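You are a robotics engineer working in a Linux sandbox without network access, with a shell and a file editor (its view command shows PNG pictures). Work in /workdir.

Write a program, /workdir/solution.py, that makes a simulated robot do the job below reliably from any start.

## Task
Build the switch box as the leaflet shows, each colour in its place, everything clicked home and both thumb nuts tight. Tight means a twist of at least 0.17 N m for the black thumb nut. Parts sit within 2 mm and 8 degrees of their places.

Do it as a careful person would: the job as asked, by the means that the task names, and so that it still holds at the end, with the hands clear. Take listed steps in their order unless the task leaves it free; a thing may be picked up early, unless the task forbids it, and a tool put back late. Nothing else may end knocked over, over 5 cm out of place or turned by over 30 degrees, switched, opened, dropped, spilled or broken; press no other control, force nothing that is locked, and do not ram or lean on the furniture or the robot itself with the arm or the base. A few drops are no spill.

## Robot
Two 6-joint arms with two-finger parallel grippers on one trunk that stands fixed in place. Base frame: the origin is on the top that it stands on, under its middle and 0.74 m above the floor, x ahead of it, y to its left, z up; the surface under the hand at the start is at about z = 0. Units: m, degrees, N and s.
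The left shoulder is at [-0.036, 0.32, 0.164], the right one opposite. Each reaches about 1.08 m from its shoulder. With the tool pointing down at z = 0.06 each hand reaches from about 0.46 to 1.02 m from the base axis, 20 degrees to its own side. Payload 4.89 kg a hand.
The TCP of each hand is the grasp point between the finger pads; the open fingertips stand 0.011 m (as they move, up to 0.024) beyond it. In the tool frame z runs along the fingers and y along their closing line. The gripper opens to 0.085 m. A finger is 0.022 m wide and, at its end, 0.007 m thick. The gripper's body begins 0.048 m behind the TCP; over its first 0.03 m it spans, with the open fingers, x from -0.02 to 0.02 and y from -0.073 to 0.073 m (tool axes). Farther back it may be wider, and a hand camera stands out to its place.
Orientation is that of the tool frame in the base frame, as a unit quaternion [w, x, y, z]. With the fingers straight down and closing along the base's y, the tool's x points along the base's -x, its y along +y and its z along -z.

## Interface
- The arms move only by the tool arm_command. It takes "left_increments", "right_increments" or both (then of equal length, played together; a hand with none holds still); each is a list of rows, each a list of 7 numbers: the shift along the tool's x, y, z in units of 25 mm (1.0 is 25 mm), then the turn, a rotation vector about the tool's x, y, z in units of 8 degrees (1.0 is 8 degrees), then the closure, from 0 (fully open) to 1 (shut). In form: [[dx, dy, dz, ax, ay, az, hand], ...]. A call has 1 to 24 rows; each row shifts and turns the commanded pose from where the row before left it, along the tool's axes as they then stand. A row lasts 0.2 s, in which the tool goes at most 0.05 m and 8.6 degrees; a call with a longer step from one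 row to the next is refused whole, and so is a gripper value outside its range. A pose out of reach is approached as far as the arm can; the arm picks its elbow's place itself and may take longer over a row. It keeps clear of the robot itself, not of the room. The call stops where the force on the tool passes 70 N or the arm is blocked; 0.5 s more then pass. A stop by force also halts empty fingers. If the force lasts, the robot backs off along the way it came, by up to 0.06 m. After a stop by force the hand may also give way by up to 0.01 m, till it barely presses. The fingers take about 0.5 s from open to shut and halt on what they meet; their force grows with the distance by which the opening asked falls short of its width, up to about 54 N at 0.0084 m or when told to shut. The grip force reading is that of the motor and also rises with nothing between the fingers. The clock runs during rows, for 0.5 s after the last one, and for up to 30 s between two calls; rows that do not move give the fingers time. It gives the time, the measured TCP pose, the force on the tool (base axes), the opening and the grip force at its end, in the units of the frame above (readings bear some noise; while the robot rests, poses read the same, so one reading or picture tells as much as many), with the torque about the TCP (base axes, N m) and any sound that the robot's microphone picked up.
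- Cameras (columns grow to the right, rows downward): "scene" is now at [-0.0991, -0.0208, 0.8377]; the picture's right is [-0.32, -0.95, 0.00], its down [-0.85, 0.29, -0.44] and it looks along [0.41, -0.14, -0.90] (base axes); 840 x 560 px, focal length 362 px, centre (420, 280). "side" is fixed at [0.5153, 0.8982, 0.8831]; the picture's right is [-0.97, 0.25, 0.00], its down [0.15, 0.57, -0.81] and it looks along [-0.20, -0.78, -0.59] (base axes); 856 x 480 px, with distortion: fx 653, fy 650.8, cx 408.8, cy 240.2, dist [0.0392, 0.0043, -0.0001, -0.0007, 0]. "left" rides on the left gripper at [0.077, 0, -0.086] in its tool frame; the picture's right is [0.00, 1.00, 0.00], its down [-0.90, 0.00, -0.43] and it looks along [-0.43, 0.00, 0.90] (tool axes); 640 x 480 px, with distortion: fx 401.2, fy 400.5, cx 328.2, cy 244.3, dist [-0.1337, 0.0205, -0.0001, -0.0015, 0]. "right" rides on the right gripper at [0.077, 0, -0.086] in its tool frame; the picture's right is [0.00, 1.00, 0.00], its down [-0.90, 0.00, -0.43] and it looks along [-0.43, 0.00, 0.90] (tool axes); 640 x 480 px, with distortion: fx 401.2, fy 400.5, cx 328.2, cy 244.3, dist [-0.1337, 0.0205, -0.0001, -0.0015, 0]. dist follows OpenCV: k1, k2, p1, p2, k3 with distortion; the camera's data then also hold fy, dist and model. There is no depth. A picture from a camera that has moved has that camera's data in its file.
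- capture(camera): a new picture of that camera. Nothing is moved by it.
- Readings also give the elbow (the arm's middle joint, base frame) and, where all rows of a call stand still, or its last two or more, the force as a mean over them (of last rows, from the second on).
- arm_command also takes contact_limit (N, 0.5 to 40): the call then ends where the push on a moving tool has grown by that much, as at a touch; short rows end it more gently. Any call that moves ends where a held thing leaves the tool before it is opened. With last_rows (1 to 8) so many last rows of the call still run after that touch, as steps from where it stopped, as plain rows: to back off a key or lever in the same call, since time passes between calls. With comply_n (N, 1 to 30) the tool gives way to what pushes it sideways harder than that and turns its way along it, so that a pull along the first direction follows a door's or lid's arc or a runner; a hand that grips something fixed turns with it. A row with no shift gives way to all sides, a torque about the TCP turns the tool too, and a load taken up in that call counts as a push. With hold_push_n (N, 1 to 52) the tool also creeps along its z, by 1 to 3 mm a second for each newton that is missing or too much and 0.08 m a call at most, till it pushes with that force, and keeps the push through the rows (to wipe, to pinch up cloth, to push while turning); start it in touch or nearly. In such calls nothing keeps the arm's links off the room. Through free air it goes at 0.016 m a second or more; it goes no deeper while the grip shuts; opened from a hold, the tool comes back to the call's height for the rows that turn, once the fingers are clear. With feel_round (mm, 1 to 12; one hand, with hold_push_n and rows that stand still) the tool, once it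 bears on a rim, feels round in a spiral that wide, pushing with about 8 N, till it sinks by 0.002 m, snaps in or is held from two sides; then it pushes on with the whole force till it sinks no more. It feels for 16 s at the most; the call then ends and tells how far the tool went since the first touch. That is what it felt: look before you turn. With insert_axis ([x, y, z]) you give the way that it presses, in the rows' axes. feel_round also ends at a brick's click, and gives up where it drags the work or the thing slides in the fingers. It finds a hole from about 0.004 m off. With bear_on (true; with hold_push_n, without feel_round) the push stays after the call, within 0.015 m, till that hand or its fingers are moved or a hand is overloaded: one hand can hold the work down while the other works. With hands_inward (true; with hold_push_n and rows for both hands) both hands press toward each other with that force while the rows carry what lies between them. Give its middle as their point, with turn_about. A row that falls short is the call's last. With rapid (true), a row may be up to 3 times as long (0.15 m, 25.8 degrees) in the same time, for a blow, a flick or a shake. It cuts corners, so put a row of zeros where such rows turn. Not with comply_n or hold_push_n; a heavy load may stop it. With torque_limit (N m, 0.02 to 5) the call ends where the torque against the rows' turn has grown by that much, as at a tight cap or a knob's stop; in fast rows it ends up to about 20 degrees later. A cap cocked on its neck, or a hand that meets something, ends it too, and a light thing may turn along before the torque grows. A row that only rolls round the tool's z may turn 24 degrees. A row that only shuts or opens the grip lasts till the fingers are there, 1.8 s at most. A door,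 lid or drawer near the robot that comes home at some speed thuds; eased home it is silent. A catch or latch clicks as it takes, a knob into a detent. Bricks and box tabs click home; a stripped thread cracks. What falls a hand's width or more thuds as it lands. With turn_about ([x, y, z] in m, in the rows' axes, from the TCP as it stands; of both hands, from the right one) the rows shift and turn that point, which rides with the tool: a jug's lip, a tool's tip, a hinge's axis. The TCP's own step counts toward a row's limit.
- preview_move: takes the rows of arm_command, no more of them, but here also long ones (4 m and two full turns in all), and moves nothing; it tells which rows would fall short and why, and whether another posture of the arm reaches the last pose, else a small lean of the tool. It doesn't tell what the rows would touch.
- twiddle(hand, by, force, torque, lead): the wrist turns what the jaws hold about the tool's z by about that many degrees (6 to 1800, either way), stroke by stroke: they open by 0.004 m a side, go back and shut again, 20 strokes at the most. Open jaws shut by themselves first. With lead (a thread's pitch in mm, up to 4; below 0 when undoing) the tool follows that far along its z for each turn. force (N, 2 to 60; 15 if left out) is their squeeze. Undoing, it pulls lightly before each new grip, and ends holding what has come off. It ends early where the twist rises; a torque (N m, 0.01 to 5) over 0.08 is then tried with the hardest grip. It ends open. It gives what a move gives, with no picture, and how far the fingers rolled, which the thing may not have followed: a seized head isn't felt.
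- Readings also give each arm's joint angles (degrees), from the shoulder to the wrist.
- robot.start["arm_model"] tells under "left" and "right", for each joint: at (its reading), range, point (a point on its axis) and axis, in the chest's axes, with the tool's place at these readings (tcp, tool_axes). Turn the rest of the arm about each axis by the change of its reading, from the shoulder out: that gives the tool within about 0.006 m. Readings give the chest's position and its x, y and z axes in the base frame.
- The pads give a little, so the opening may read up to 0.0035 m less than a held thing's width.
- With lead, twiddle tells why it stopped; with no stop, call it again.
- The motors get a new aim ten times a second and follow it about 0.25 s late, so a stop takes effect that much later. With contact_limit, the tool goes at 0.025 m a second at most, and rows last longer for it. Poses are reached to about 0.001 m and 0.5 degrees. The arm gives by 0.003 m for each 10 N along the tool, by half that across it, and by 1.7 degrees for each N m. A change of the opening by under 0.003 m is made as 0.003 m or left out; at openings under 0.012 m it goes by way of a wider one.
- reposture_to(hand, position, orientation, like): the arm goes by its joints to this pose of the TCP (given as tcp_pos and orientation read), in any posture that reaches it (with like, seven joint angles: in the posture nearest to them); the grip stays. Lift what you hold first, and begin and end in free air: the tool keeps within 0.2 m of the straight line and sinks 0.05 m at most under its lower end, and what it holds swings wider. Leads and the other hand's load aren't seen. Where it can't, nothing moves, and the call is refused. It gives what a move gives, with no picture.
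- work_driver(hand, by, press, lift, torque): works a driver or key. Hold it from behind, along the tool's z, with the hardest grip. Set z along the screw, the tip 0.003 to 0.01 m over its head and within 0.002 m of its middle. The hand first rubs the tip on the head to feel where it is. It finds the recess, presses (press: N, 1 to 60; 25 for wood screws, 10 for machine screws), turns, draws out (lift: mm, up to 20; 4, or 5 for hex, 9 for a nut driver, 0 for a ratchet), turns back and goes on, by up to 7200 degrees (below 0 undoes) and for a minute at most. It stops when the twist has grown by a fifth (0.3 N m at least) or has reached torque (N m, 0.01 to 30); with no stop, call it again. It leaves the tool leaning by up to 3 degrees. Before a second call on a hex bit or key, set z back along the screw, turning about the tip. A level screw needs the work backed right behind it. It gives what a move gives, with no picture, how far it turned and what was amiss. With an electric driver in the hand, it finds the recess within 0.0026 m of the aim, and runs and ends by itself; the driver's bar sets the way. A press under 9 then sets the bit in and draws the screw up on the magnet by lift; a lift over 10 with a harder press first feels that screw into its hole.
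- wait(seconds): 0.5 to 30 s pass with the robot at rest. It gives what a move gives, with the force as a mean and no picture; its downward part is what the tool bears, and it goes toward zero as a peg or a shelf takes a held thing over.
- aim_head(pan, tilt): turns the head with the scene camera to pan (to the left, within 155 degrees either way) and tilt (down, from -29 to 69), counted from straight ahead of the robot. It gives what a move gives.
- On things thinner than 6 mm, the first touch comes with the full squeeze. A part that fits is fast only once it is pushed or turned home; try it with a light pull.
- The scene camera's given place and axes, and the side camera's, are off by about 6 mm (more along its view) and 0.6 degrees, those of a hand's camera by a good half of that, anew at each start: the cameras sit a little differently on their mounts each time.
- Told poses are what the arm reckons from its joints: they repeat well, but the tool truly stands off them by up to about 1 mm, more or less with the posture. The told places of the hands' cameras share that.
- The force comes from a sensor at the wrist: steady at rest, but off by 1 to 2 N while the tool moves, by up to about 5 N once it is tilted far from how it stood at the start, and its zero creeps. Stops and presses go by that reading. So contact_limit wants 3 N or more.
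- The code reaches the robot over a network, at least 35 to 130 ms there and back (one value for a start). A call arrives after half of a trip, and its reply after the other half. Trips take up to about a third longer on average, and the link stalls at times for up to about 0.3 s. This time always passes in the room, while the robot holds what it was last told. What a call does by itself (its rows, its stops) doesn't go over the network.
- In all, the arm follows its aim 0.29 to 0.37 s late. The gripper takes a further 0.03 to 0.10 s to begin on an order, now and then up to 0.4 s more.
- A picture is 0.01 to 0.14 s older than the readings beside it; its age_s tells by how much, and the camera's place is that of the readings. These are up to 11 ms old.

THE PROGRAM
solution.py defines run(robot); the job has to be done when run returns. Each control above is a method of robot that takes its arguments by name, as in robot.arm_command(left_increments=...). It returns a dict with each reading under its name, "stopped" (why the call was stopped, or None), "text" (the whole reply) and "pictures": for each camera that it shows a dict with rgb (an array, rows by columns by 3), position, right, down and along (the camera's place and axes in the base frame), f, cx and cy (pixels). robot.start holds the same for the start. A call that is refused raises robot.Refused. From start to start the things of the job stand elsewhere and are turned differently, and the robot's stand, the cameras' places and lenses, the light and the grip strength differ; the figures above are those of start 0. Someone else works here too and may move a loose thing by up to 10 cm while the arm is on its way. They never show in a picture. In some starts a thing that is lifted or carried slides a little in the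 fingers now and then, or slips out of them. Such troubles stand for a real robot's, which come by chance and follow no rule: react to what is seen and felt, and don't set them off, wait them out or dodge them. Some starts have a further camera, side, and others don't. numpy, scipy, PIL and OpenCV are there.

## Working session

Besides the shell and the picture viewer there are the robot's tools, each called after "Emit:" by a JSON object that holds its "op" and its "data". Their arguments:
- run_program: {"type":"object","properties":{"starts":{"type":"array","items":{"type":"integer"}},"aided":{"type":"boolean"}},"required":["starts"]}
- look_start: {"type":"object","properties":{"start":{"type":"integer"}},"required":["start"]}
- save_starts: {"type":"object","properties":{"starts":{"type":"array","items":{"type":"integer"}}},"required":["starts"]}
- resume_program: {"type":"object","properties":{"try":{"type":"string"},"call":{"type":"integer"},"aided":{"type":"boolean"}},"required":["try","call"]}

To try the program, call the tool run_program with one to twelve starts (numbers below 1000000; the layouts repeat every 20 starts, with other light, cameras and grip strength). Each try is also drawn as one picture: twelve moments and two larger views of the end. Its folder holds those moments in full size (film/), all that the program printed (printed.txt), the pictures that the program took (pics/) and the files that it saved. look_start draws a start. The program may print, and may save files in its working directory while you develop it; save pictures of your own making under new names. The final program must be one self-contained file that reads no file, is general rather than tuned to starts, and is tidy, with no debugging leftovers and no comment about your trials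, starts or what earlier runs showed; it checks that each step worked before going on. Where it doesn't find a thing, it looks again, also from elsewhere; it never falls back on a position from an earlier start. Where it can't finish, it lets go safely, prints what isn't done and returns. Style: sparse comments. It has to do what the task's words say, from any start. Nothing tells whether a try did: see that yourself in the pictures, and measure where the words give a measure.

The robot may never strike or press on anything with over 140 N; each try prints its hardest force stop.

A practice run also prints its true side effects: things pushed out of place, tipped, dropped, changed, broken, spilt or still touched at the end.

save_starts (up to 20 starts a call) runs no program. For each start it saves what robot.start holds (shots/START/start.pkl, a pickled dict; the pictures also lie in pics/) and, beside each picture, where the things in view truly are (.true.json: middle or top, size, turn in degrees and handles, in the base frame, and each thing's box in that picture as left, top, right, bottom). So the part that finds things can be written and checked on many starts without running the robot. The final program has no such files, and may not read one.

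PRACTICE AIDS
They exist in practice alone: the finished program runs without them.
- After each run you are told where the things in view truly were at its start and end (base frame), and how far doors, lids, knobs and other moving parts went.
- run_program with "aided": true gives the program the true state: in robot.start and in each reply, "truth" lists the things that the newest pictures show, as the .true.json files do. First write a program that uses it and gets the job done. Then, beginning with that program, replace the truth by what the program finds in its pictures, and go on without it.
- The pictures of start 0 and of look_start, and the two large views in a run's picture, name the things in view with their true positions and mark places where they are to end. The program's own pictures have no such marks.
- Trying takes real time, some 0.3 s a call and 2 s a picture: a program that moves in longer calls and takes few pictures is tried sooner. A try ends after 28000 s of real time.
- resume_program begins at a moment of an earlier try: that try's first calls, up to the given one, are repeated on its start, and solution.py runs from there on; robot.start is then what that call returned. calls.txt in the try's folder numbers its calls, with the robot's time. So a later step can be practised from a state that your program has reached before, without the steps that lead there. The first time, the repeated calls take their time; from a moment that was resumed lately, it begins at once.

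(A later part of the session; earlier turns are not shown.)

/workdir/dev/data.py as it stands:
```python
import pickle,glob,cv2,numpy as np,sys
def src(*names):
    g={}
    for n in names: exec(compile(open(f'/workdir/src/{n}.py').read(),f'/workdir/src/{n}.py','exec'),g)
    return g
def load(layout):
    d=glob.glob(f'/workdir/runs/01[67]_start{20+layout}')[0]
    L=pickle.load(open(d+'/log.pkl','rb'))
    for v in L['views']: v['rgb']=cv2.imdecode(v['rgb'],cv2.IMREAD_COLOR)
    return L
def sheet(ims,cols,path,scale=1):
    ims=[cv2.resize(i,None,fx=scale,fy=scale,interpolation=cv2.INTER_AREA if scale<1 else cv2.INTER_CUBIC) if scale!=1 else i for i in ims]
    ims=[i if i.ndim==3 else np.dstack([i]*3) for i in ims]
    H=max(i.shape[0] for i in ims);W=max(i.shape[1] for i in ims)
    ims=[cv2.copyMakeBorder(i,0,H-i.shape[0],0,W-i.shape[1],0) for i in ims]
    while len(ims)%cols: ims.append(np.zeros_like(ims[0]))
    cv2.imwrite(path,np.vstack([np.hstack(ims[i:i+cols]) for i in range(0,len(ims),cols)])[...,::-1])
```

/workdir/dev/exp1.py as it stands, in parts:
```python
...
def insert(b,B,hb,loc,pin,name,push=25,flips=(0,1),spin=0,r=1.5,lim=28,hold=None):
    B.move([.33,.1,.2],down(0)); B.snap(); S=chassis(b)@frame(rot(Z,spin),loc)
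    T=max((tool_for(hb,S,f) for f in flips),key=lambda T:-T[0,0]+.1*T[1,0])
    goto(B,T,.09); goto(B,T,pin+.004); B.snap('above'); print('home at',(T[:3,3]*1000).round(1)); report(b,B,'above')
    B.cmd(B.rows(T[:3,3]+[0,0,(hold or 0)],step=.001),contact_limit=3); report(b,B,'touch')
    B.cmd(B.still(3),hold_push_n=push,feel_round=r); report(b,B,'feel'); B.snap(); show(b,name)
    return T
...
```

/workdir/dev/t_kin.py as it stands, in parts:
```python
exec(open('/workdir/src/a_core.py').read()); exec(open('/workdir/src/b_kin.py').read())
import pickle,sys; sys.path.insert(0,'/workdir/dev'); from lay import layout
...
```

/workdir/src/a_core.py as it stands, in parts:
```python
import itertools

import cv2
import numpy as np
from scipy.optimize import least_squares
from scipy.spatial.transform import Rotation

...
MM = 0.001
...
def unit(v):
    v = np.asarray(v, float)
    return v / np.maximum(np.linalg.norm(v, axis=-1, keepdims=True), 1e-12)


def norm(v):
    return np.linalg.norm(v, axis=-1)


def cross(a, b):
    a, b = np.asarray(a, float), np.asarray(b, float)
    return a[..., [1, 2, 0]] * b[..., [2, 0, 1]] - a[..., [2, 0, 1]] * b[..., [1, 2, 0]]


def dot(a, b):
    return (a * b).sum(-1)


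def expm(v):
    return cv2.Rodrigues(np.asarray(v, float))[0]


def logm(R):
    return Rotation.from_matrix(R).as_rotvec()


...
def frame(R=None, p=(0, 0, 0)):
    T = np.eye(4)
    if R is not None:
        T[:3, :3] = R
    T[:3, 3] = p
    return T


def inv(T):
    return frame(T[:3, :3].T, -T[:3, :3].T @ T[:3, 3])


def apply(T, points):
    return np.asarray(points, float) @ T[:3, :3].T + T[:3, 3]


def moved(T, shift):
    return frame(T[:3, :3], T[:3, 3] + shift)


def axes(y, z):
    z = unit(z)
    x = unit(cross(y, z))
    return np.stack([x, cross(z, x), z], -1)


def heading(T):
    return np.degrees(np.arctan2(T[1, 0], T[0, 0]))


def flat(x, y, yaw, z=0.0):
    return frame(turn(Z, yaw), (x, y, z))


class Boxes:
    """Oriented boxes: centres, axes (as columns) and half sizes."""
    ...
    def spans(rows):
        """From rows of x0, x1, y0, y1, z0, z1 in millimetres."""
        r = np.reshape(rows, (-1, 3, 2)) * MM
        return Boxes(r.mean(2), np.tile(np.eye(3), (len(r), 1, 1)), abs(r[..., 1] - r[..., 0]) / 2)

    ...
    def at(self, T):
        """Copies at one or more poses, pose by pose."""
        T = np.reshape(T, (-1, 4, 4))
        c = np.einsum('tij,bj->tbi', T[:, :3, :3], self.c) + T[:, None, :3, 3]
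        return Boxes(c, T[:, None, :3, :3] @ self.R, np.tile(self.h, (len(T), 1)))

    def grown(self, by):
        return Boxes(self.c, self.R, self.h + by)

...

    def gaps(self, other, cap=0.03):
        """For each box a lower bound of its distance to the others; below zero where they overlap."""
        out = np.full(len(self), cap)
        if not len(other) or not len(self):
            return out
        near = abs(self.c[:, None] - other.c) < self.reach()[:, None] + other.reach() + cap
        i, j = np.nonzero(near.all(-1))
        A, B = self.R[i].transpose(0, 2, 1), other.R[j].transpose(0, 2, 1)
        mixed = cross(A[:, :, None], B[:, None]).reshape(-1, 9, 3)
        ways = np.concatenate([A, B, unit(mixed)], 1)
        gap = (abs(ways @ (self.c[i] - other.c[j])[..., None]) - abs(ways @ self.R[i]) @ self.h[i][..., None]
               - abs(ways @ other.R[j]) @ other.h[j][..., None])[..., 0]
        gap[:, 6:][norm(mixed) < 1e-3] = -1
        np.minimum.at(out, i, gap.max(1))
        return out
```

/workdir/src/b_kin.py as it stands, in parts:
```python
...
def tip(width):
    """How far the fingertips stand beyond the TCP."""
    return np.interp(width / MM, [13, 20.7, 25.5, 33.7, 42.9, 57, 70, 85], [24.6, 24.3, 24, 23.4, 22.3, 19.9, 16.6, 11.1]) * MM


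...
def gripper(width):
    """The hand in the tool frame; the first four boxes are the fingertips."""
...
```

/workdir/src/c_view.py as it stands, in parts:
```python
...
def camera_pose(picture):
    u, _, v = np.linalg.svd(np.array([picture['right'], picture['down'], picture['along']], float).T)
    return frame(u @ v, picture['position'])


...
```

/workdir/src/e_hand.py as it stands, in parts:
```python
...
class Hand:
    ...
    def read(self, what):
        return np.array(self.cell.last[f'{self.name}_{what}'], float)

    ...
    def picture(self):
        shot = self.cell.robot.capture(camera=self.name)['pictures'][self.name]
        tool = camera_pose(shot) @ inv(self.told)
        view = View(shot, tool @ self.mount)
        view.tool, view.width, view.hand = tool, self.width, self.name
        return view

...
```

```bash
cd /workdir; cat > src/c_shapes.py <<'EOF'


# ---------------------------------------------------------------- shapes of the things (millimetres)

def block(x0, x1, y0, y1, z0, z1):
    return np.array(list(itertools.product((x0, x1), (y0, y1), (z0, z1))), float)


def slab(long, wide, z0, z1, x=0.0, y=0.0):
    return block(x - long / 2, x + long / 2, y - wide / 2, y + wide / 2, z0, z1)


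def lathe(profile, x=0.0, y=0.0, sides=16):
    """From pairs of diameter and height."""
    a = (np.arange(sides) + 0.5) * 2 * np.pi / sides
    r = (1 + 1 / np.cos(np.pi / sides)) / 4
    return np.array([(x + d * r * np.cos(t), y + d * r * np.sin(t), z) for d, z in profile for t in a])


class Shape:
    """Convex solids, each with its material; marks are drawn only and take up no room."""

    def __init__(self, solids, marks=()):
        planes, edges, sides, self.spans, self.materials = [], [], [], [], []
        for material, points in [*solids, *marks]:
            hull = ConvexHull(points * MM)
            _, pick, face = np.unique(hull.equations.round(6) + 0.0, axis=0, return_index=True, return_inverse=True)
            for i, j in itertools.product(range(len(face)), range(3)):
                if face[i] < face[hull.neighbors[i, j]]:
                    edges.append(hull.points[np.delete(hull.simplices[i], j)])
                    sides.append(len(planes) + face[[i, hull.neighbors[i, j]]])
            self.spans.append(slice(len(planes), len(planes) + len(pick)))
            self.materials += [material] * len(pick)
            planes += list(hull.equations[pick])
        self.normals, self.offsets = np.array(planes)[:, :3], -np.array(planes)[:, 3]
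        self.edges, self.sides, self.materials = np.array(edges), np.array(sides), np.array(self.materials + [''])
        self.points = np.concatenate([points for _, points in solids]) * MM
        self.boxes = Boxes.spans([np.c_[points.min(0), points.max(0)] for _, points in solids])
        self.middle = (self.points.min(0) + self.points.max(0)) / 2
        self.size = np.ptp(self.points, axis=0)
        self.radius = norm(self.points - self.middle).max()

    def cast(self, eyes, rays):
        """The face that each ray meets first, or -1."""
        room = (self.offsets[:, None] - self.normals @ np.reshape(eyes, (-1, 3)).T).astype(np.float32)
        slope = self.normals.astype(np.float32) @ rays.T.astype(np.float32)
        slope[slope == 0] = 1e-9
        far = room / slope
        enter, leave = np.where(slope < 0, far, 0), np.where(slope > 0, far, 9)
        depth, face = np.full(len(rays), 9.0), np.full(len(rays), -1)
        for span in self.spans:
            first = enter[span].max(0)
            hit = np.flatnonzero((first < leave[span].min(0)) & (first < depth))
            depth[hit], face[hit] = first[hit], span.start + enter[span][:, hit].argmax(0)
        return face


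PLATE, SOCKET, DECK, STUD, FOAM = 4.0, 14.0, 56.0, 72.0, 13.0
FUSE_X = {'blue': -10, 'red': 14, 'yellow': 38, 'brown': 62}
PANEL_X = {'red': -4, 'green': 20, 'yellow': 44, 'blue': 68}
RELAY_PINS = [(0.8, 4.8, -7.2, -4.3), (0.8, 4.8, -7.2, 4.3), (6.3, 0.8, 6.1, 0)]

CHASSIS = Shape([('steel', slab(250, 60, 0, PLATE)), ('dark', slab(28, 21.5, PLATE, SOCKET, -52)),
                 ('brown', block(-38, 69, 14.5, 19.5, PLATE, PLATE + 2))]
                + [('dark', slab(12, 26, PLATE, SOCKET, x)) for x in FUSE_X.values()]
                + [('stud', lathe([(5, PLATE), (5, STUD)], x, sides=10)) for x in (-97, 97)])
COVER = Shape([('grey', slab(220, 56, 0, DECK))],
              [('hole', slab(45.5, 26.4, DECK, DECK + 0.02, -52))]
              + [('hole', slab(12.8, 18.8, DECK, DECK + 0.02, x, -9)) for x in PANEL_X.values()]
              + [('hole', lathe([(10, DECK), (10, DECK + 0.02)], x, 17)) for x in PANEL_X.values()]
              + [('hole', lathe([(6, DECK), (6, DECK + 0.02)], x, sides=10)) for x in (-97, 97)])
TRAY = Shape([('steel', slab(190, 125, 0, FOAM - 1)), ('dark', slab(184, 119, 1, FOAM))])
RELAY = Shape([('dark', slab(22.5, 15, 0, 25))] + [('brass', slab(a, b, -7, 0, x, y)) for a, b, x, y in RELAY_PINS])
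NUT = Shape([('dark', lathe([(24.4, 0), (24.4, 14), (23, 16)], sides=24))],
            [('black', lathe([(5.2, -0.02), (5.2, 16.02)], sides=10))])
METER = Shape([('dark', slab(48, 29, 0, 2)), ('dark', slab(45, 26, -19, 0))],
              [('wine', slab(40, 21, 2, 2.02)), ('steel', slab(3, 4, 2, 2.04, 16, -3))])


def fuse(colour):
    return Shape([(colour, slab(4, 18.6, 0, 10.1)), (colour, slab(5.1, 19.1, 10.1, 12.3))]
                 + [('steel', slab(0.7, 5.2, -6.5, 0, 0, y)) for y in (-4.6, 4.6)])


def rocker(colour):
    key = np.r_[slab(10, 15, 2, 5), block(-5, 5, 6.5, 7.5, 2, 8)]
    return Shape([('dark', slab(12.4, 18.4, -14, 0)), ('dark', slab(15, 21, 0, 2)), (colour, key)]
                 + [('steel', slab(4.8, 0.8, -20, -14, 0, y)) for y in (-3.5, 3.5)])


def lamp(colour):
    return Shape([('dark', lathe([(9.6, -17), (9.6, 0)])), ('steel', lathe([(13, 0), (13, 2.5)])),
                  (colour, lathe([(11, 2.5), (11, 7.5), (9, 10.3), (5, 11.5)]))])


def pads(width):
    h, t = width / 2 / MM, tip(width) / MM
    rim = [(k * x, t - z) for k in (-1, 1) for x, z in ((11, 37.5), (11, 4.5), (10.4, 2.25), (8.75, 0.6), (6.5, 0))]
    return Shape([(material, np.array([(x, k * (h + y), z) for x, z in rim for y in depths]))
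                  for k in (-1, 1) for material, depths in (('dark', (0, 1.3)), ('grey', (1.3, 6.3)))])
EOF
cat > src/d_view.py <<'EOF'


# ---------------------------------------------------------------- pictures

def camera_pose(picture):
    u, _, v = np.linalg.svd(np.array([picture['right'], picture['down'], picture['along']], float).T)
    return frame(u @ v, picture['position'])


class View:
    """A picture with its lens, its place and the boxes that block its sight."""

    def __init__(self, picture, T=None):
        self.rgb = np.ascontiguousarray(picture['rgb'][..., :3])
        self.T = camera_pose(picture) if T is None else T
        self.focal = np.array([picture['f'], picture.get('fy', picture['f'])], float)
        self.centre = np.array([picture['cx'], picture['cy']], float)
        self.dist = np.array(picture.get('dist', [0] * 5), float)
        self.size = np.array(self.rgb.shape[1::-1])
        self.screens = Boxes()

    @property
    def eye(self):
        return self.T[:3, 3]

    @functools.cached_property
    def light(self):
        return cv2.GaussianBlur((self.rgb.astype(np.float32) / 255) ** GAMMA, (0, 0), 0.6)

    def project(self, points):
        q = (np.asarray(points, float) - self.eye) @ self.T[:3, :3]
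        depth = np.maximum(q[..., 2], 1e-3)
        x, y = q[..., 0] / depth, q[..., 1] / depth
        r = np.minimum(x * x + y * y, 2.0)
        k1, k2, p1, p2, k3 = self.dist
        gain = 1 + r * (k1 + r * (k2 + r * k3))
        bent = np.stack([x * gain + 2 * p1 * x * y + p2 * (r + 2 * x * x), y * gain + p1 * (r + 2 * y * y) + 2 * p2 * x * y], -1)
        return bent * self.focal + self.centre

    def shows(self, points, screens=None, border=3):
        pixels = self.project(points)
        inside = ((pixels > border) & (pixels < self.size - 1 - border)).all(-1)
        return inside & ~(self.screens if screens is None else screens).hide(self.eye, points)

    def sample(self, image, pixels, how=cv2.INTER_LINEAR):
        return cv2.remap(image, np.clip(pixels, -9, 9999).astype(np.float32), None, how, borderMode=cv2.BORDER_REPLICATE)


GAMMA = 2.2


def outline(view, shape, T, screens):
    """Points on the edges that the view shows, with their normals in the picture and their worth."""
    eye = apply(inv(T), view.eye)
    front = (shape.normals @ eye > shape.offsets)[shape.sides]
    sharp = dot(*shape.normals[shape.sides.T]) < 0.7
    keep = (front.sum(1) == 1) | (front.all(1) & sharp)
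    ends, sides = shape.edges[keep], shape.sides[keep]
    pixels = view.project(apply(T, ends))
    length = np.minimum(norm(pixels[:, 1] - pixels[:, 0]), 900)
    counts = np.ceil(length / max(2.0, length.sum() / 900)).astype(int) * (length > 0.4)
    edge = np.repeat(np.arange(len(ends)), counts)
    share = (np.arange(len(edge)) - (np.cumsum(counts) - counts)[edge] + 0.5) / counts[edge]
    along = (ends[:, 1] - ends[:, 0])[edge]
    points = ends[edge, 0] + share[:, None] * along
    rays = points - eye
    across = unit(cross(along, rays)) * norm(rays)[:, None] / view.focal[0]
    faces = shape.cast(eye, np.concatenate([rays + k * across for k in (-0.03, 0.03, -2, 2)])).reshape(4, -1)
    own = (faces[:2, :, None] == sides[edge]).any((0, 2))
    other = shape.materials[faces[0]] != shape.materials[faces[1]]
    crease = dot(*shape.normals[faces[:2]]) < 0.7
    roomy = (shape.materials[faces[:2]] == shape.materials[faces[2:]]).all(0)
    worth = own * np.where(other, np.where(roomy, 1, 0.4), 0.3 * crease * (faces[:2] == faces[2:]).all(0))
    worth *= np.minimum((length / np.maximum(counts, 1))[edge] / 2, 1)
    keep = (worth > 0) & view.shows(apply(T, points), screens, 6)
    points, across = points[keep], across[keep]
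    normals = unit(view.project(apply(T, points + across)) - view.project(apply(T, points)))
    tangents = unit(view.project(apply(T, points + 0.01 * along[keep])) - view.project(apply(T, points)))
    return points, unit(normals - dot(normals, tangents)[:, None] * tangents), worth[keep]


def steps(view, pixels, normals, reach):
    """The likeliest step in colour along each normal: how far off it lies and how clear it is."""
    offsets = np.arange(-np.ceil(2 * reach) - 2, np.ceil(2 * reach) + 2.1, 0.5)
    lines = pixels[:, None] + offsets[:, None] * normals[:, None]
    colour = sum(view.sample(view.light, lines + k * normals[:, None, ::-1] * [1, -1], cv2.INTER_CUBIC) for k in (-0.8, 0.8)) / 2
    rise = norm(colour[:, 2:] - colour[:, :-2])
    clear = rise / (norm(colour[:, 2:] + colour[:, :-2]) / 2 + 0.25 * view.light[::16, ::16].mean())
    clear = (clear ** 2 / (clear ** 2 + 0.08 ** 2))[:, 1:-1]
    a, b, c = rise[:, :-2], rise[:, 1:-1], rise[:, 2:]
    places = offsets[2:-2] + 0.25 * np.clip((a - c) / np.minimum(a - 2 * b + c, -1e-9), -1, 1)
    merit = clear * ((b >= a) & (b > c)) * np.exp(-0.5 * (places / reach) ** 2)
    best = np.arange(len(pixels)), merit.argmax(1)
    return places[best], clear[best] * (merit[best] > 0)


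def fit(sights, T, spread, reaches=(3, 3, 2, 1.5, 1, 1, 1)):
    """Draw a pose onto the edges in pictures.

    A sight is a view, a shape, the frame that T counts from and the boxes that hide it. Spread gives how far
    T may be off along (mm) and about (degrees) that frame's axes. Returns the pose and the share of edges met.
    """
    start, middle = T, sights[0][1].middle
    stiff = 1 / (np.array(spread, float) * np.repeat([MM, np.pi / 180], 3))
    share = 0.0
    for reach in reaches:
        rows, misses, weights, worths = [], [], [], []
        for view, shape, parent, screens in sights:
            points, normals, worth = outline(view, shape, parent @ T, screens)
            if not len(points):
                continue
            pixels = view.project(apply(parent @ T, points))
            miss, clear = steps(view, pixels, normals, reach)
            slope = np.stack([dot(view.project(apply(parent @ moved(T, 1e-5 * e), points)) - pixels, normals) for e in (X, Y, Z)], 1) / 1e-5
            rows.append(np.c_[slope, cross((points - middle) @ T[:3, :3].T, slope)])
            misses.append(miss), weights.append(worth * clear), worths.append(worth)
        if not rows:
            return start, 0.0
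        J, miss, weight, worth = map(np.concatenate, (rows, misses, weights, worths))
        off = np.r_[apply(T, middle) - apply(start, middle), logm(T[:3, :3] @ start[:3, :3].T)]
        step = np.zeros(6)
        for _ in range(3):
            w = weight / (1 + ((miss - J @ step) / (0.6 * reach)) ** 2) ** 2 / reach ** 2
            step = np.linalg.solve((J.T * w) @ J + np.diag(stiff ** 2), (J.T * w) @ miss - stiff ** 2 * off)
        R = expm(step[3:]) @ T[:3, :3]
        T = frame(R, apply(T, middle) + step[:3] - R @ middle)
        share = (weight * np.exp(-0.5 * ((miss - J @ step) / 0.7) ** 2)).sum() / worth.sum()
    return T, share
EOF
rm src/c_view.py
python3 - <<'EOF'
import re
p='/workdir/src/a_core.py'; s=open(p).read()
s=s.replace("import itertools\n","import functools\nimport itertools\n").replace("from scipy.optimize import least_squares\n","from scipy.spatial import ConvexHull\n")
s=s.replace('''    def gaps(self''','''    def hide(self, eye, points):
        """Which of the points lie behind a box, seen from the eye."""
        rays = np.reshape(points, (-1, 3)) - eye
        out = np.zeros(len(rays), bool)
        if len(rays):
            way, away = unit(rays.mean(0)), self.c - eye
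            cone = np.arccos(np.clip((unit(rays) @ way).min(), -1, 1)) + np.arcsin(np.minimum(norm(self.h) / norm(away), 1))
            for k in np.flatnonzero((unit(away) @ way > np.cos(np.minimum(cone, 3))) | (norm(self.h) > norm(away))):
                slope = self.R[k].T @ rays.T + 1e-12
                middle, half = (away[k] @ self.R[k])[:, None] / slope, self.h[k][:, None] / abs(slope)
                enter = (middle - half).max(0)
                out |= (enter < (middle + half).min(0)) & (enter < 1) & (enter > 0)
        return out.reshape(np.shape(points)[:-1])

    def gaps(self''')
open(p,'w').write(s)
EOF
cat >> dev/data.py <<'EOF'
def draw(g,view,shape,T,screens=None,box=None,scale=4,gain=None,pad=12):
    pts,nrm,worth=g['outline'](view,shape,T,screens); px=view.project(g['apply'](T,pts))
    allp=view.project(g['apply'](T,shape.points))
    if box is None:
        c=(allp.min(0)+allp.max(0))/2; r=np.ptp(allp,axis=0).max()/2+pad; box=(*(c-r),*(c+r))
    elif np.isscalar(box):
        c=(allp.min(0)+allp.max(0))/2; box=(*(c-box),*(c+box))
    x0,y0,x1,y1=[int(round(b)) for b in box]
    M=np.array([[scale,0,-x0*scale],[0,scale,-y0*scale]],float)
    im=cv2.warpAffine(view.rgb,M,(int((x1-x0)*scale),int((y1-y0)*scale)),flags=cv2.INTER_CUBIC)
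    im=np.clip(im*(gain or 130/np.percentile(view.rgb[...,1],50)),0,255).astype(np.uint8)
    for p,w in zip(px,worth):
        q=((p-[x0,y0])*scale*16).astype(int); cv2.circle(im,tuple(int(a) for a in q),14,(255,0,255) if w>.5 else (255,255,0),-1,cv2.LINE_AA,4)
    return im
EOF
cat > dev/t_cal.py <<'EOF'
import sys,time; sys.path.insert(0,'dev')
from data import *
g=src('a_core','b_kin','c_shapes','d_view'); globals().update(g)
np.set_printoptions(suppress=True,precision=2,linewidth=160)
M0=frame(axes(cross([-0.4307,0,0.9025],Y),[-0.4307,0,0.9025]),(0.0769,0,-0.0858))
ims=[]
for s in (2,9,13,15):
  L=load(s)
  for h in ('left','right'):
    sights=[]
    for p in L['views']:
        if p['hand']==h and p['tag']=='survey': sights.append((View(p,M0),pads(p['width']),np.eye(4),gripper(p['width'])[4:].grown(-.002)))
    t=time.time(); T,q=fit(sights,np.eye(4),(3,3,3,.5,.5,.5),(8,8,6,4,3,2,1.5,1,1,1)); 
    print(s,h,T[:3,3]*1000,np.degrees(logm(T[:3,:3])),round(q,2),round(time.time()-t,2))
    if h=='left' and s in(2,13):
      for v,sh,_,sc in sights[:3]:
        c=v.project(apply(T,sh.points[:40])).mean(0); ims.append(draw(g,v,sh,T,sc,(*(c-65),*(c+65)),4.5,2.2))
sheet(ims,3,'tmp/m.png')
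EOF
python3 dev/t_cal.py
```

```text
2 left [-0.17 -1.35  0.49] [0.46 0.11 0.19] 0.66 0.4
2 right [1.6  0.77 1.48] [-0.13  0.18 -1.57] 0.28 0.4
9 left [ 2.19 -0.63  0.63] [ 0.1  -0.13  0.25] 0.65 0.43
9 right [-1.22 -1.21 -2.73] [ 0.44 -0.26 -0.12] 0.68 0.35
13 left [ 3.96 -1.2  -1.13] [-0.07 -0.16  0.12] 0.64 0.43
13 right [-1.1  -1.49  0.25] [ 0.17  0.15 -0.15] 0.25 0.38
15 left [ 2.91  1.22 -4.45] [ 0.65 -0.03  0.05] 0.69 0.37
15 right [-1.07  0.62  1.19] [ 0.05 -0.25 -0.37] 0.29 0.39
```

View /workdir/tmp/m.png

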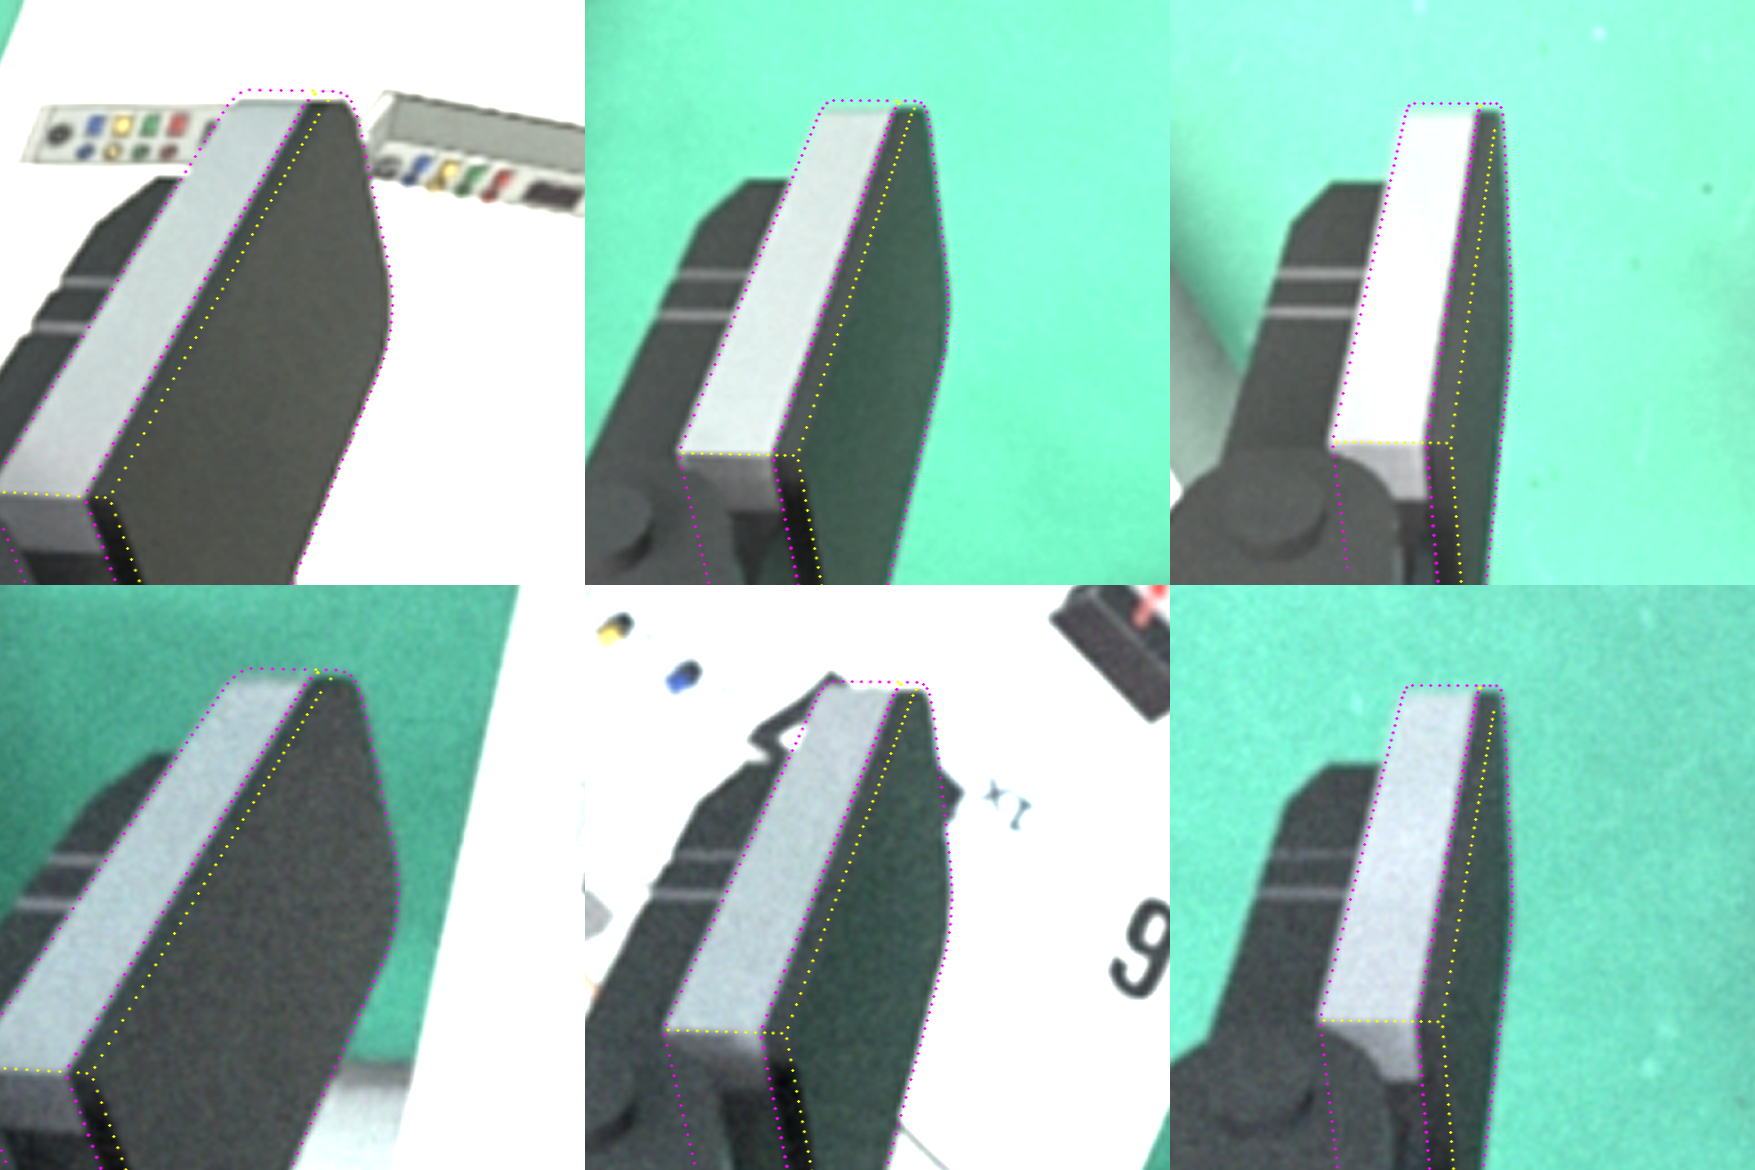

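```bash
cd /workdir; python3 - <<'EOF'
p='/workdir/src/d_view.py'; s=open(p).read()
s=s[:s.index('def steps(')]+'''def steps(view, pixels, normals, reach):
    """Steps in colour along each normal, in half pixels: how far off they lie and how clear they are."""
    offsets = np.arange(-2 * reach - 2, 2 * reach + 3) / 2
    lines = pixels[:, None] + offsets[:, None] * normals[:, None]
    colour = sum(view.sample(view.light, lines + k * normals[:, None, ::-1] * [1, -1], cv2.INTER_CUBIC) for k in (-0.8, 0.8)) / 2
    rise = norm(colour[:, 2:] - colour[:, :-2])
    contrast = (rise / (norm(colour[:, 2:] + colour[:, :-2]) / 2 + 0.25 * view.light[::16, ::16].mean()))[:, 1:-1]
    a, b, c = rise[:, :-2], rise[:, 1:-1], rise[:, 2:]
    places = offsets[2:-2] + 0.25 * np.clip((a - c) / np.minimum(a - 2 * b + c, -1e-9), -1, 1)
    return places, contrast ** 2 / (contrast ** 2 + 0.08 ** 2) * ((b >= a) & (b > c))


def linearise(sights, T, reach):
    """For each edge point: its pixels per shift and turn of T, its worth, and the steps found near it."""
    parts = []
    for view, shape, parent, screens in sights:
        points, normals, worth = outline(view, shape, parent @ T, screens)
        if len(points):
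            pixels = view.project(apply(parent @ T, points))
            slope = np.stack([dot(view.project(apply(parent @ moved(T, 1e-5 * e), points)) - pixels, normals) for e in (X, Y, Z)], 1) / 1e-5
            arms = (points - sights[0][1].middle) @ T[:3, :3].T
            parts.append((np.c_[slope, cross(arms, slope)], worth, *steps(view, pixels, normals, reach)))
    return [np.concatenate(column) for column in zip(*parts)]


def nudged(T, middle, step):
    R = expm(step[3:]) @ T[:3, :3]
    return frame(R, apply(T, middle) + step[:3] - R @ middle)


def best_jump(J, worth, clear, spread):
    """Try random moves for the one that meets the most steps."""
    random = np.random.default_rng(0)
    some = random.choice(len(J), 300, p=worth / worth.sum())
    J, clear, middle = J[some], clear[some], clear.shape[1] // 2
    moves = random.normal(size=(2500, 6)) * 1.3
    for blur, jitter in ((5, 0.25), (3.5, 0.12), (2.5, 0.06), (2, 0)):
        table = cv2.GaussianBlur(clear, (0, 1), blur) * blur * 2.5
        cells = np.clip(np.rint(2 * (moves * spread) @ J.T).astype(int) + middle, 0, 2 * middle)
        merit = np.minimum(table, 1)[np.arange(len(J)), cells].mean(1) - 0.004 * (moves ** 2).sum(1)
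        best = moves[np.argsort(-merit)[:40]]
        moves = np.r_[best, np.repeat(best, 20, 0) + random.normal(size=(800, 6)) * jitter]
    return best[0] * spread


def fit(sights, T, spread, wide=0, reaches=(2.5, 2, 1.5, 1, 1)):
    """Draw a pose onto the edges in pictures; returns it with the share of edges met.

    A sight is a view, a shape, the frame that T counts from and the boxes that hide the shape. Spread tells how
    far T may be off along (mm) and about (degrees) that frame's axes; wide is a first search in pixels.
    """
    start, middle, share = T, sights[0][1].middle, 0.0
    spread = np.array(spread, float) * np.repeat([MM, np.pi / 180], 3)
    if wide and (found := linearise(sights, T, wide)):
        T = nudged(T, middle, best_jump(found[0], found[1], found[3], spread))
    for reach in reaches:
        if not (found := linearise(sights, T, int(2 * reach) + 1)):
            return start, 0.0
        J, worth, places, clear = found
        off = np.r_[apply(T, middle) - apply(start, middle), logm(T[:3, :3] @ start[:3, :3].T)]
        step = np.zeros(6)
        for _ in range(4):
            left = places - (J @ step)[:, None]
            pick = np.arange(len(J)), (clear * np.exp(-0.5 * (left / reach) ** 2)).argmax(1)
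            weight = worth * clear[pick] / (1 + (left[pick] / (0.7 * reach)) ** 2) ** 2 / reach ** 2
            step = np.linalg.solve((J.T * weight) @ J + np.diag(spread ** -2), (J.T * weight) @ places[pick] - off / spread ** 2)
        T = nudged(T, middle, step)
        share = (worth * clear[pick] * np.exp(-0.5 * (left[pick] / 0.7) ** 2)).sum() / worth.sum()
    return T, share
'''
open(p,'w').write(s)
EOF
cat > dev/t_cal.py <<'EOF'
import sys,time; sys.path.insert(0,'dev')
from data import *
g=src('a_core','b_kin','c_shapes','d_view'); globals().update(g)
np.set_printoptions(suppress=True,precision=2,linewidth=160)
M0=frame(axes(cross([-0.4307,0,0.9025],Y),[-0.4307,0,0.9025]),(0.0769,0,-0.0858))
P=dict(a=5.5,gap=0.,rub=1.3,th=6.3,len=37.5,r=5.2,r2=5.2,half=11.)
def pads2(width,P):
    h=width/2/MM; t=11.1+np.sqrt(57.15**2-(h-P['a'])**2)-np.sqrt(57.15**2-(42.5-P['a'])**2); h+=P['gap']
    rim=[(k*P['half'],t-P['len']) for k in(-1,1)]+[(k*(P['half']-r+r*np.cos(a)),t-r+r*np.sin(a)) for k,r in((1,P['r']),(-1,P['r2'])) for a in np.linspace(0,np.pi/2,6)]
    sh=Shape([(m,np.array([(x,k*(h+y),z) for x,z in rim for y in d])) for k in(-1,1) for m,d in(('dark',(0,P['rub'])),('grey',(P['rub'],P['th'])))])
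    sc=gripper(width)[4:].grown(-.002)+Boxes.spans([[-13,8,k*(h+.6),k*(h+20),t-50,t-36] for k in(-1,1)])
    return sh,sc
runs=[]
for s in range(0,20,2):
  L=load(s)
  for h in ('left','right'):
    ps=[p for p in L['views'] if p['hand']==h and p['tag']=='survey']
    ps=[ps[i] for i in ((1,2,3) if h=='left' else (1,3,4))]
    runs.append([[(View(p,M0),p['width']) for p in ps],np.eye(4)])
def ev(P,store=False,**k):
    out=[]
    for r in runs:
        sights=[]
        for v,w in r[0]: sh,sc=pads2(w,P); sights.append((v,sh,np.eye(4),sc))
        T,q=fit(sights,r[1],(2.5,2.5,2.5,.4,.4,.4),**k); out.append(q)
        if store: r[1]=T
    return np.array(out)
print(ev(P,True,wide=24))
for rnd in range(3):
  for k in P:
    d=dict(a=.3,r=.5,r2=.5,len=.25).get(k,.12); f=[ev({**P,k:P[k]+i*d},reaches=(1,1)).mean() for i in(-1,0,1)]
    c=f[0]-2*f[1]+f[2]; P[k]+=d*(np.clip((f[0]-f[2])/2/c,-2,2) if c<0 else np.sign(f[2]-f[0])*2); ev(P,True,reaches=(1,))
  print({k:round(float(v),2) for k,v in P.items()},ev(P,True).mean(),flush=True)
A=np.array([[*apply(r[1],[0,0,0])*1000,*np.degrees(logm(r[1][:3,:3]))] for r in runs]); print(A.mean(0),A.std(0)); print(ev(P))
EOF
time python3 dev/t_cal.py
```

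```text
[0.74 0.69 0.73 0.66 0.65 0.61 0.74 0.7  0.71 0.63 0.68 0.65 0.67 0.62 0.72 0.5  0.74 0.63 0.69 0.67]
{'a': 6.1, 'gap': 0.16, 'rub': 1.5, 'th': 6.54, 'len': 37.9, 'r': 5.31, 'r2': 4.77, 'half': 11.13} 0.7887590329493767
{'a': 5.5, 'gap': 0.09, 'rub': 1.55, 'th': 6.51, 'len': 37.65, 'r': 5.37, 'r2': 4.86, 'half': 11.1} 0.8131033089435121
{'a': 5.74, 'gap': 0.04, 'rub': 1.56, 'th': 6.52, 'len': 37.6, 'r': 5.38, 'r2': 4.86, 'half': 11.07} 0.8205361519281121
[-0.96  0.12  2.11  0.03  0.09 -0.06] [2.28 1.77 3.09 0.21 0.3  0.18]
[0.83 0.81 0.87 0.81 0.8  0.79 0.87 0.89 0.82 0.78 0.84 0.8  0.84 0.81 0.84 0.6  0.89 0.83 0.88 0.83]
real	1m14.221s
user	2m26.167s
sys	0m0.501s
```

```bash
cd /workdir; python3 - <<'EOF'
p='/workdir/src/c_shapes.py'; s=open(p).read()
s=s[:s.index('def pads(')]+'''def pads(width):
    h, t = width / 2 / MM + 0.05, tip(width) / MM
    rim = [(k * (6 + 5.1 * np.cos(a)), t - 5.1 + 5.1 * np.sin(a)) for k in (-1, 1) for a in np.linspace(0, np.pi / 2, 6)]
    return Shape([(material, np.array([(x, k * (h + y), z) for x, z in rim + [(-11.1, t - 37.6), (11.1, t - 37.6)] for y in depths]))
                  for k in (-1, 1) for material, depths in (('dark', (0, 1.55)), ('grey', (1.55, 6.5)))])
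'''
open(p,'w').write(s)
p='/workdir/src/b_kin.py'; s=open(p).read()
i=s.index('    return np.interp(width'); j=s.index('\n',i)
s=s[:i]+"    return np.sqrt(0.05715 ** 2 - (width / 2 - 0.0057) ** 2) - 0.0326"+s[j:]
open(p,'w').write(s)
EOF
cat >> dev/data.py <<'EOF'
def calibrated(g,s):
    """views of a layout with pad-calibrated mounts (cached)"""
    import os
    L=load(s); G=type('G',(),g); f=f'/workdir/tmp/mount{s}.pkl'
    M0=g['frame'](g['axes'](g['cross']([-0.4307,0,0.9025],g['Y']),[-0.4307,0,0.9025]),(0.0769,0,-0.0858))
    if os.path.exists(f): mounts=pickle.load(open(f,'rb'))
    else:
        mounts={}
        for h in ('left','right'):
            sights=[]
            for p in L['views']:
                if p['hand']==h and p['tag']=='survey':
                    w=p['width']; t=g['tip'](w)*1000; hh=w*500
                    sights.append((g['View'](p,M0),g['pads'](w),np.eye(4),g['gripper'](w)[4:].grown(-.002)+g['Boxes'].spans([[-13,8,k*(hh+.6),k*(hh+20),t-50,t-36] for k in(-1,1)])))
            T,q=g['fit'](sights,np.eye(4),(2.5,2.5,3.5,.35,.35,.35),28,(3,2.5,2,1.5,1,1,1)); mounts[h]=g['inv'](T)@M0; mounts[h+'q']=q; mounts[h+'T']=T
        pickle.dump(mounts,open(f,'wb'))
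    views=[]
    for p in L['views']:
        tool=g['camera_pose'](p)@g['inv'](M0)
        v=g['View'](p,tool@mounts[p['hand']]); v.tool,v.width,v.hand,v.tag,v.p=tool,p['width'],p['hand'],p['tag'],p
        v.screens=g['gripper'](p['width']).at(tool).grown(.001); views.append(v)
    return L,views,mounts
def true_of(L,name): return [t for t in L['truth'] if t['name']==name]
EOF
cat > dev/t_big.py <<'EOF'
import sys,time; sys.path.insert(0,'dev')
from data import *
g=src('a_core','b_kin','c_shapes','d_view'); globals().update(g)
np.set_printoptions(suppress=True,precision=2,linewidth=160)
ims=[];A=[];E=[]
for s in range(20):
    L,V,m=calibrated(g,s); A+= [[*m[h+'T'][:3,3]*1000,*np.degrees(logm(m[h+'T'][:3,:3])),m[h+'q']] for h in('left','right')]
    for name,shape in(('steel chassis',CHASSIS),('grey cover',COVER)):
        t=true_of(L,name)[0]; T0=flat(*t['centre'][:2],t['yaw']); o=[]
        for v in V:
            if v.tag=='survey' and v.shows(apply(T0,shape.points)).mean()>.95:
                T,q=fit([(v,shape,np.eye(4),None)],T0,(2,2,3,.2,.2,1),6)
                e=[*(T[:3,3]-T0[:3,3])*1000,heading(inv(T0)@T),q]; o.append(e); E.append([name=='grey cover',*e])
                if s in(2,9) and len(o)==1: ims.append(draw(g,v,shape,T,scale=2.6,box=150))
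        if s<6: print(s,name,np.array(o).round(1).tolist())
A=np.array(A);E=np.array(E); print(A.mean(0),A.std(0),np.sort(A[:,6])[:6])
for k in(0,1): print(np.median(E[E[:,0]==k],0),E[E[:,0]==k].std(0))
sheet(ims,2,'tmp/m.png')
EOF
export OMP_NUM_THREADS=1 OPENBLAS_NUM_THREADS=1; time python3 dev/t_big.py
```

```text
0 steel chassis [[0.7, 0.6, -2.4, -0.3, 0.9], [1.1, 1.3, -0.1, -0.4, 0.8], [0.8, -0.4, -1.0, -0.3, 0.8], [1.0, -0.4, 0.1, -0.4, 0.8]]
0 grey cover [[0.4, 0.2, 0.0, -0.3, 0.9]]
1 steel chassis [[1.4, -1.1, -0.2, -0.3, 0.9], [0.2, -0.3, -1.7, -0.2, 0.9], [-0.0, -0.5, -0.4, -0.2, 0.8], [-0.2, -0.4, -0.7, -0.2, 0.9]]
1 grey cover [[1.2, -0.4, 0.7, 0.3, 1.0], [1.3, -0.5, -0.3, 0.3, 0.9]]
2 steel chassis [[-1.3, 0.3, -0.6, 0.0, 0.8], [0.2, 0.6, -1.6, -0.1, 0.8]]
2 grey cover [[-0.9, -0.3, 0.0, -0.1, 0.9]]
3 steel chassis [[-0.4, -0.7, -0.3, -0.2, 0.9], [1.4, 0.2, -2.6, -0.0, 0.8], [-0.4, 2.2, -2.7, -0.2, 0.9]]
3 grey cover [[-0.8, -0.5, -0.6, 0.4, 0.9]]
4 steel chassis [[0.2, -0.9, -0.3, 0.2, 0.8], [0.8, -0.4, -1.0, -0.2, 0.7], [0.1, 0.8, -0.2, 0.2, 0.7]]
4 grey cover [[1.0, -1.0, -0.3, 0.1, 0.9]]
5 steel chassis [[-1.5, -0.7, -1.5, -0.2, 0.9], [-1.3, 0.3, -3.1, -0.3, 0.9]]
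5 grey cover [[-1.2, -0.9, -1.4, 0.5, 1.0]]
[-0.14 -0.16  1.35  0.11 -0.01 -0.01  0.82] [2.7  1.72 3.45 0.22 0.21 0.19 0.05] [0.58 0.77 0.78 0.78 0.79 0.79]
[ 0.   -0.03 -0.15 -0.91 -0.04  0.83] [0.   0.79 0.94 1.09 0.3  0.06]
[ 1.   -0.13 -0.07 -0.28  0.22  0.93] [0.   0.76 0.67 0.52 0.24 0.03]
real	0m18.342s
user	0m17.879s
sys	0m0.402s
```

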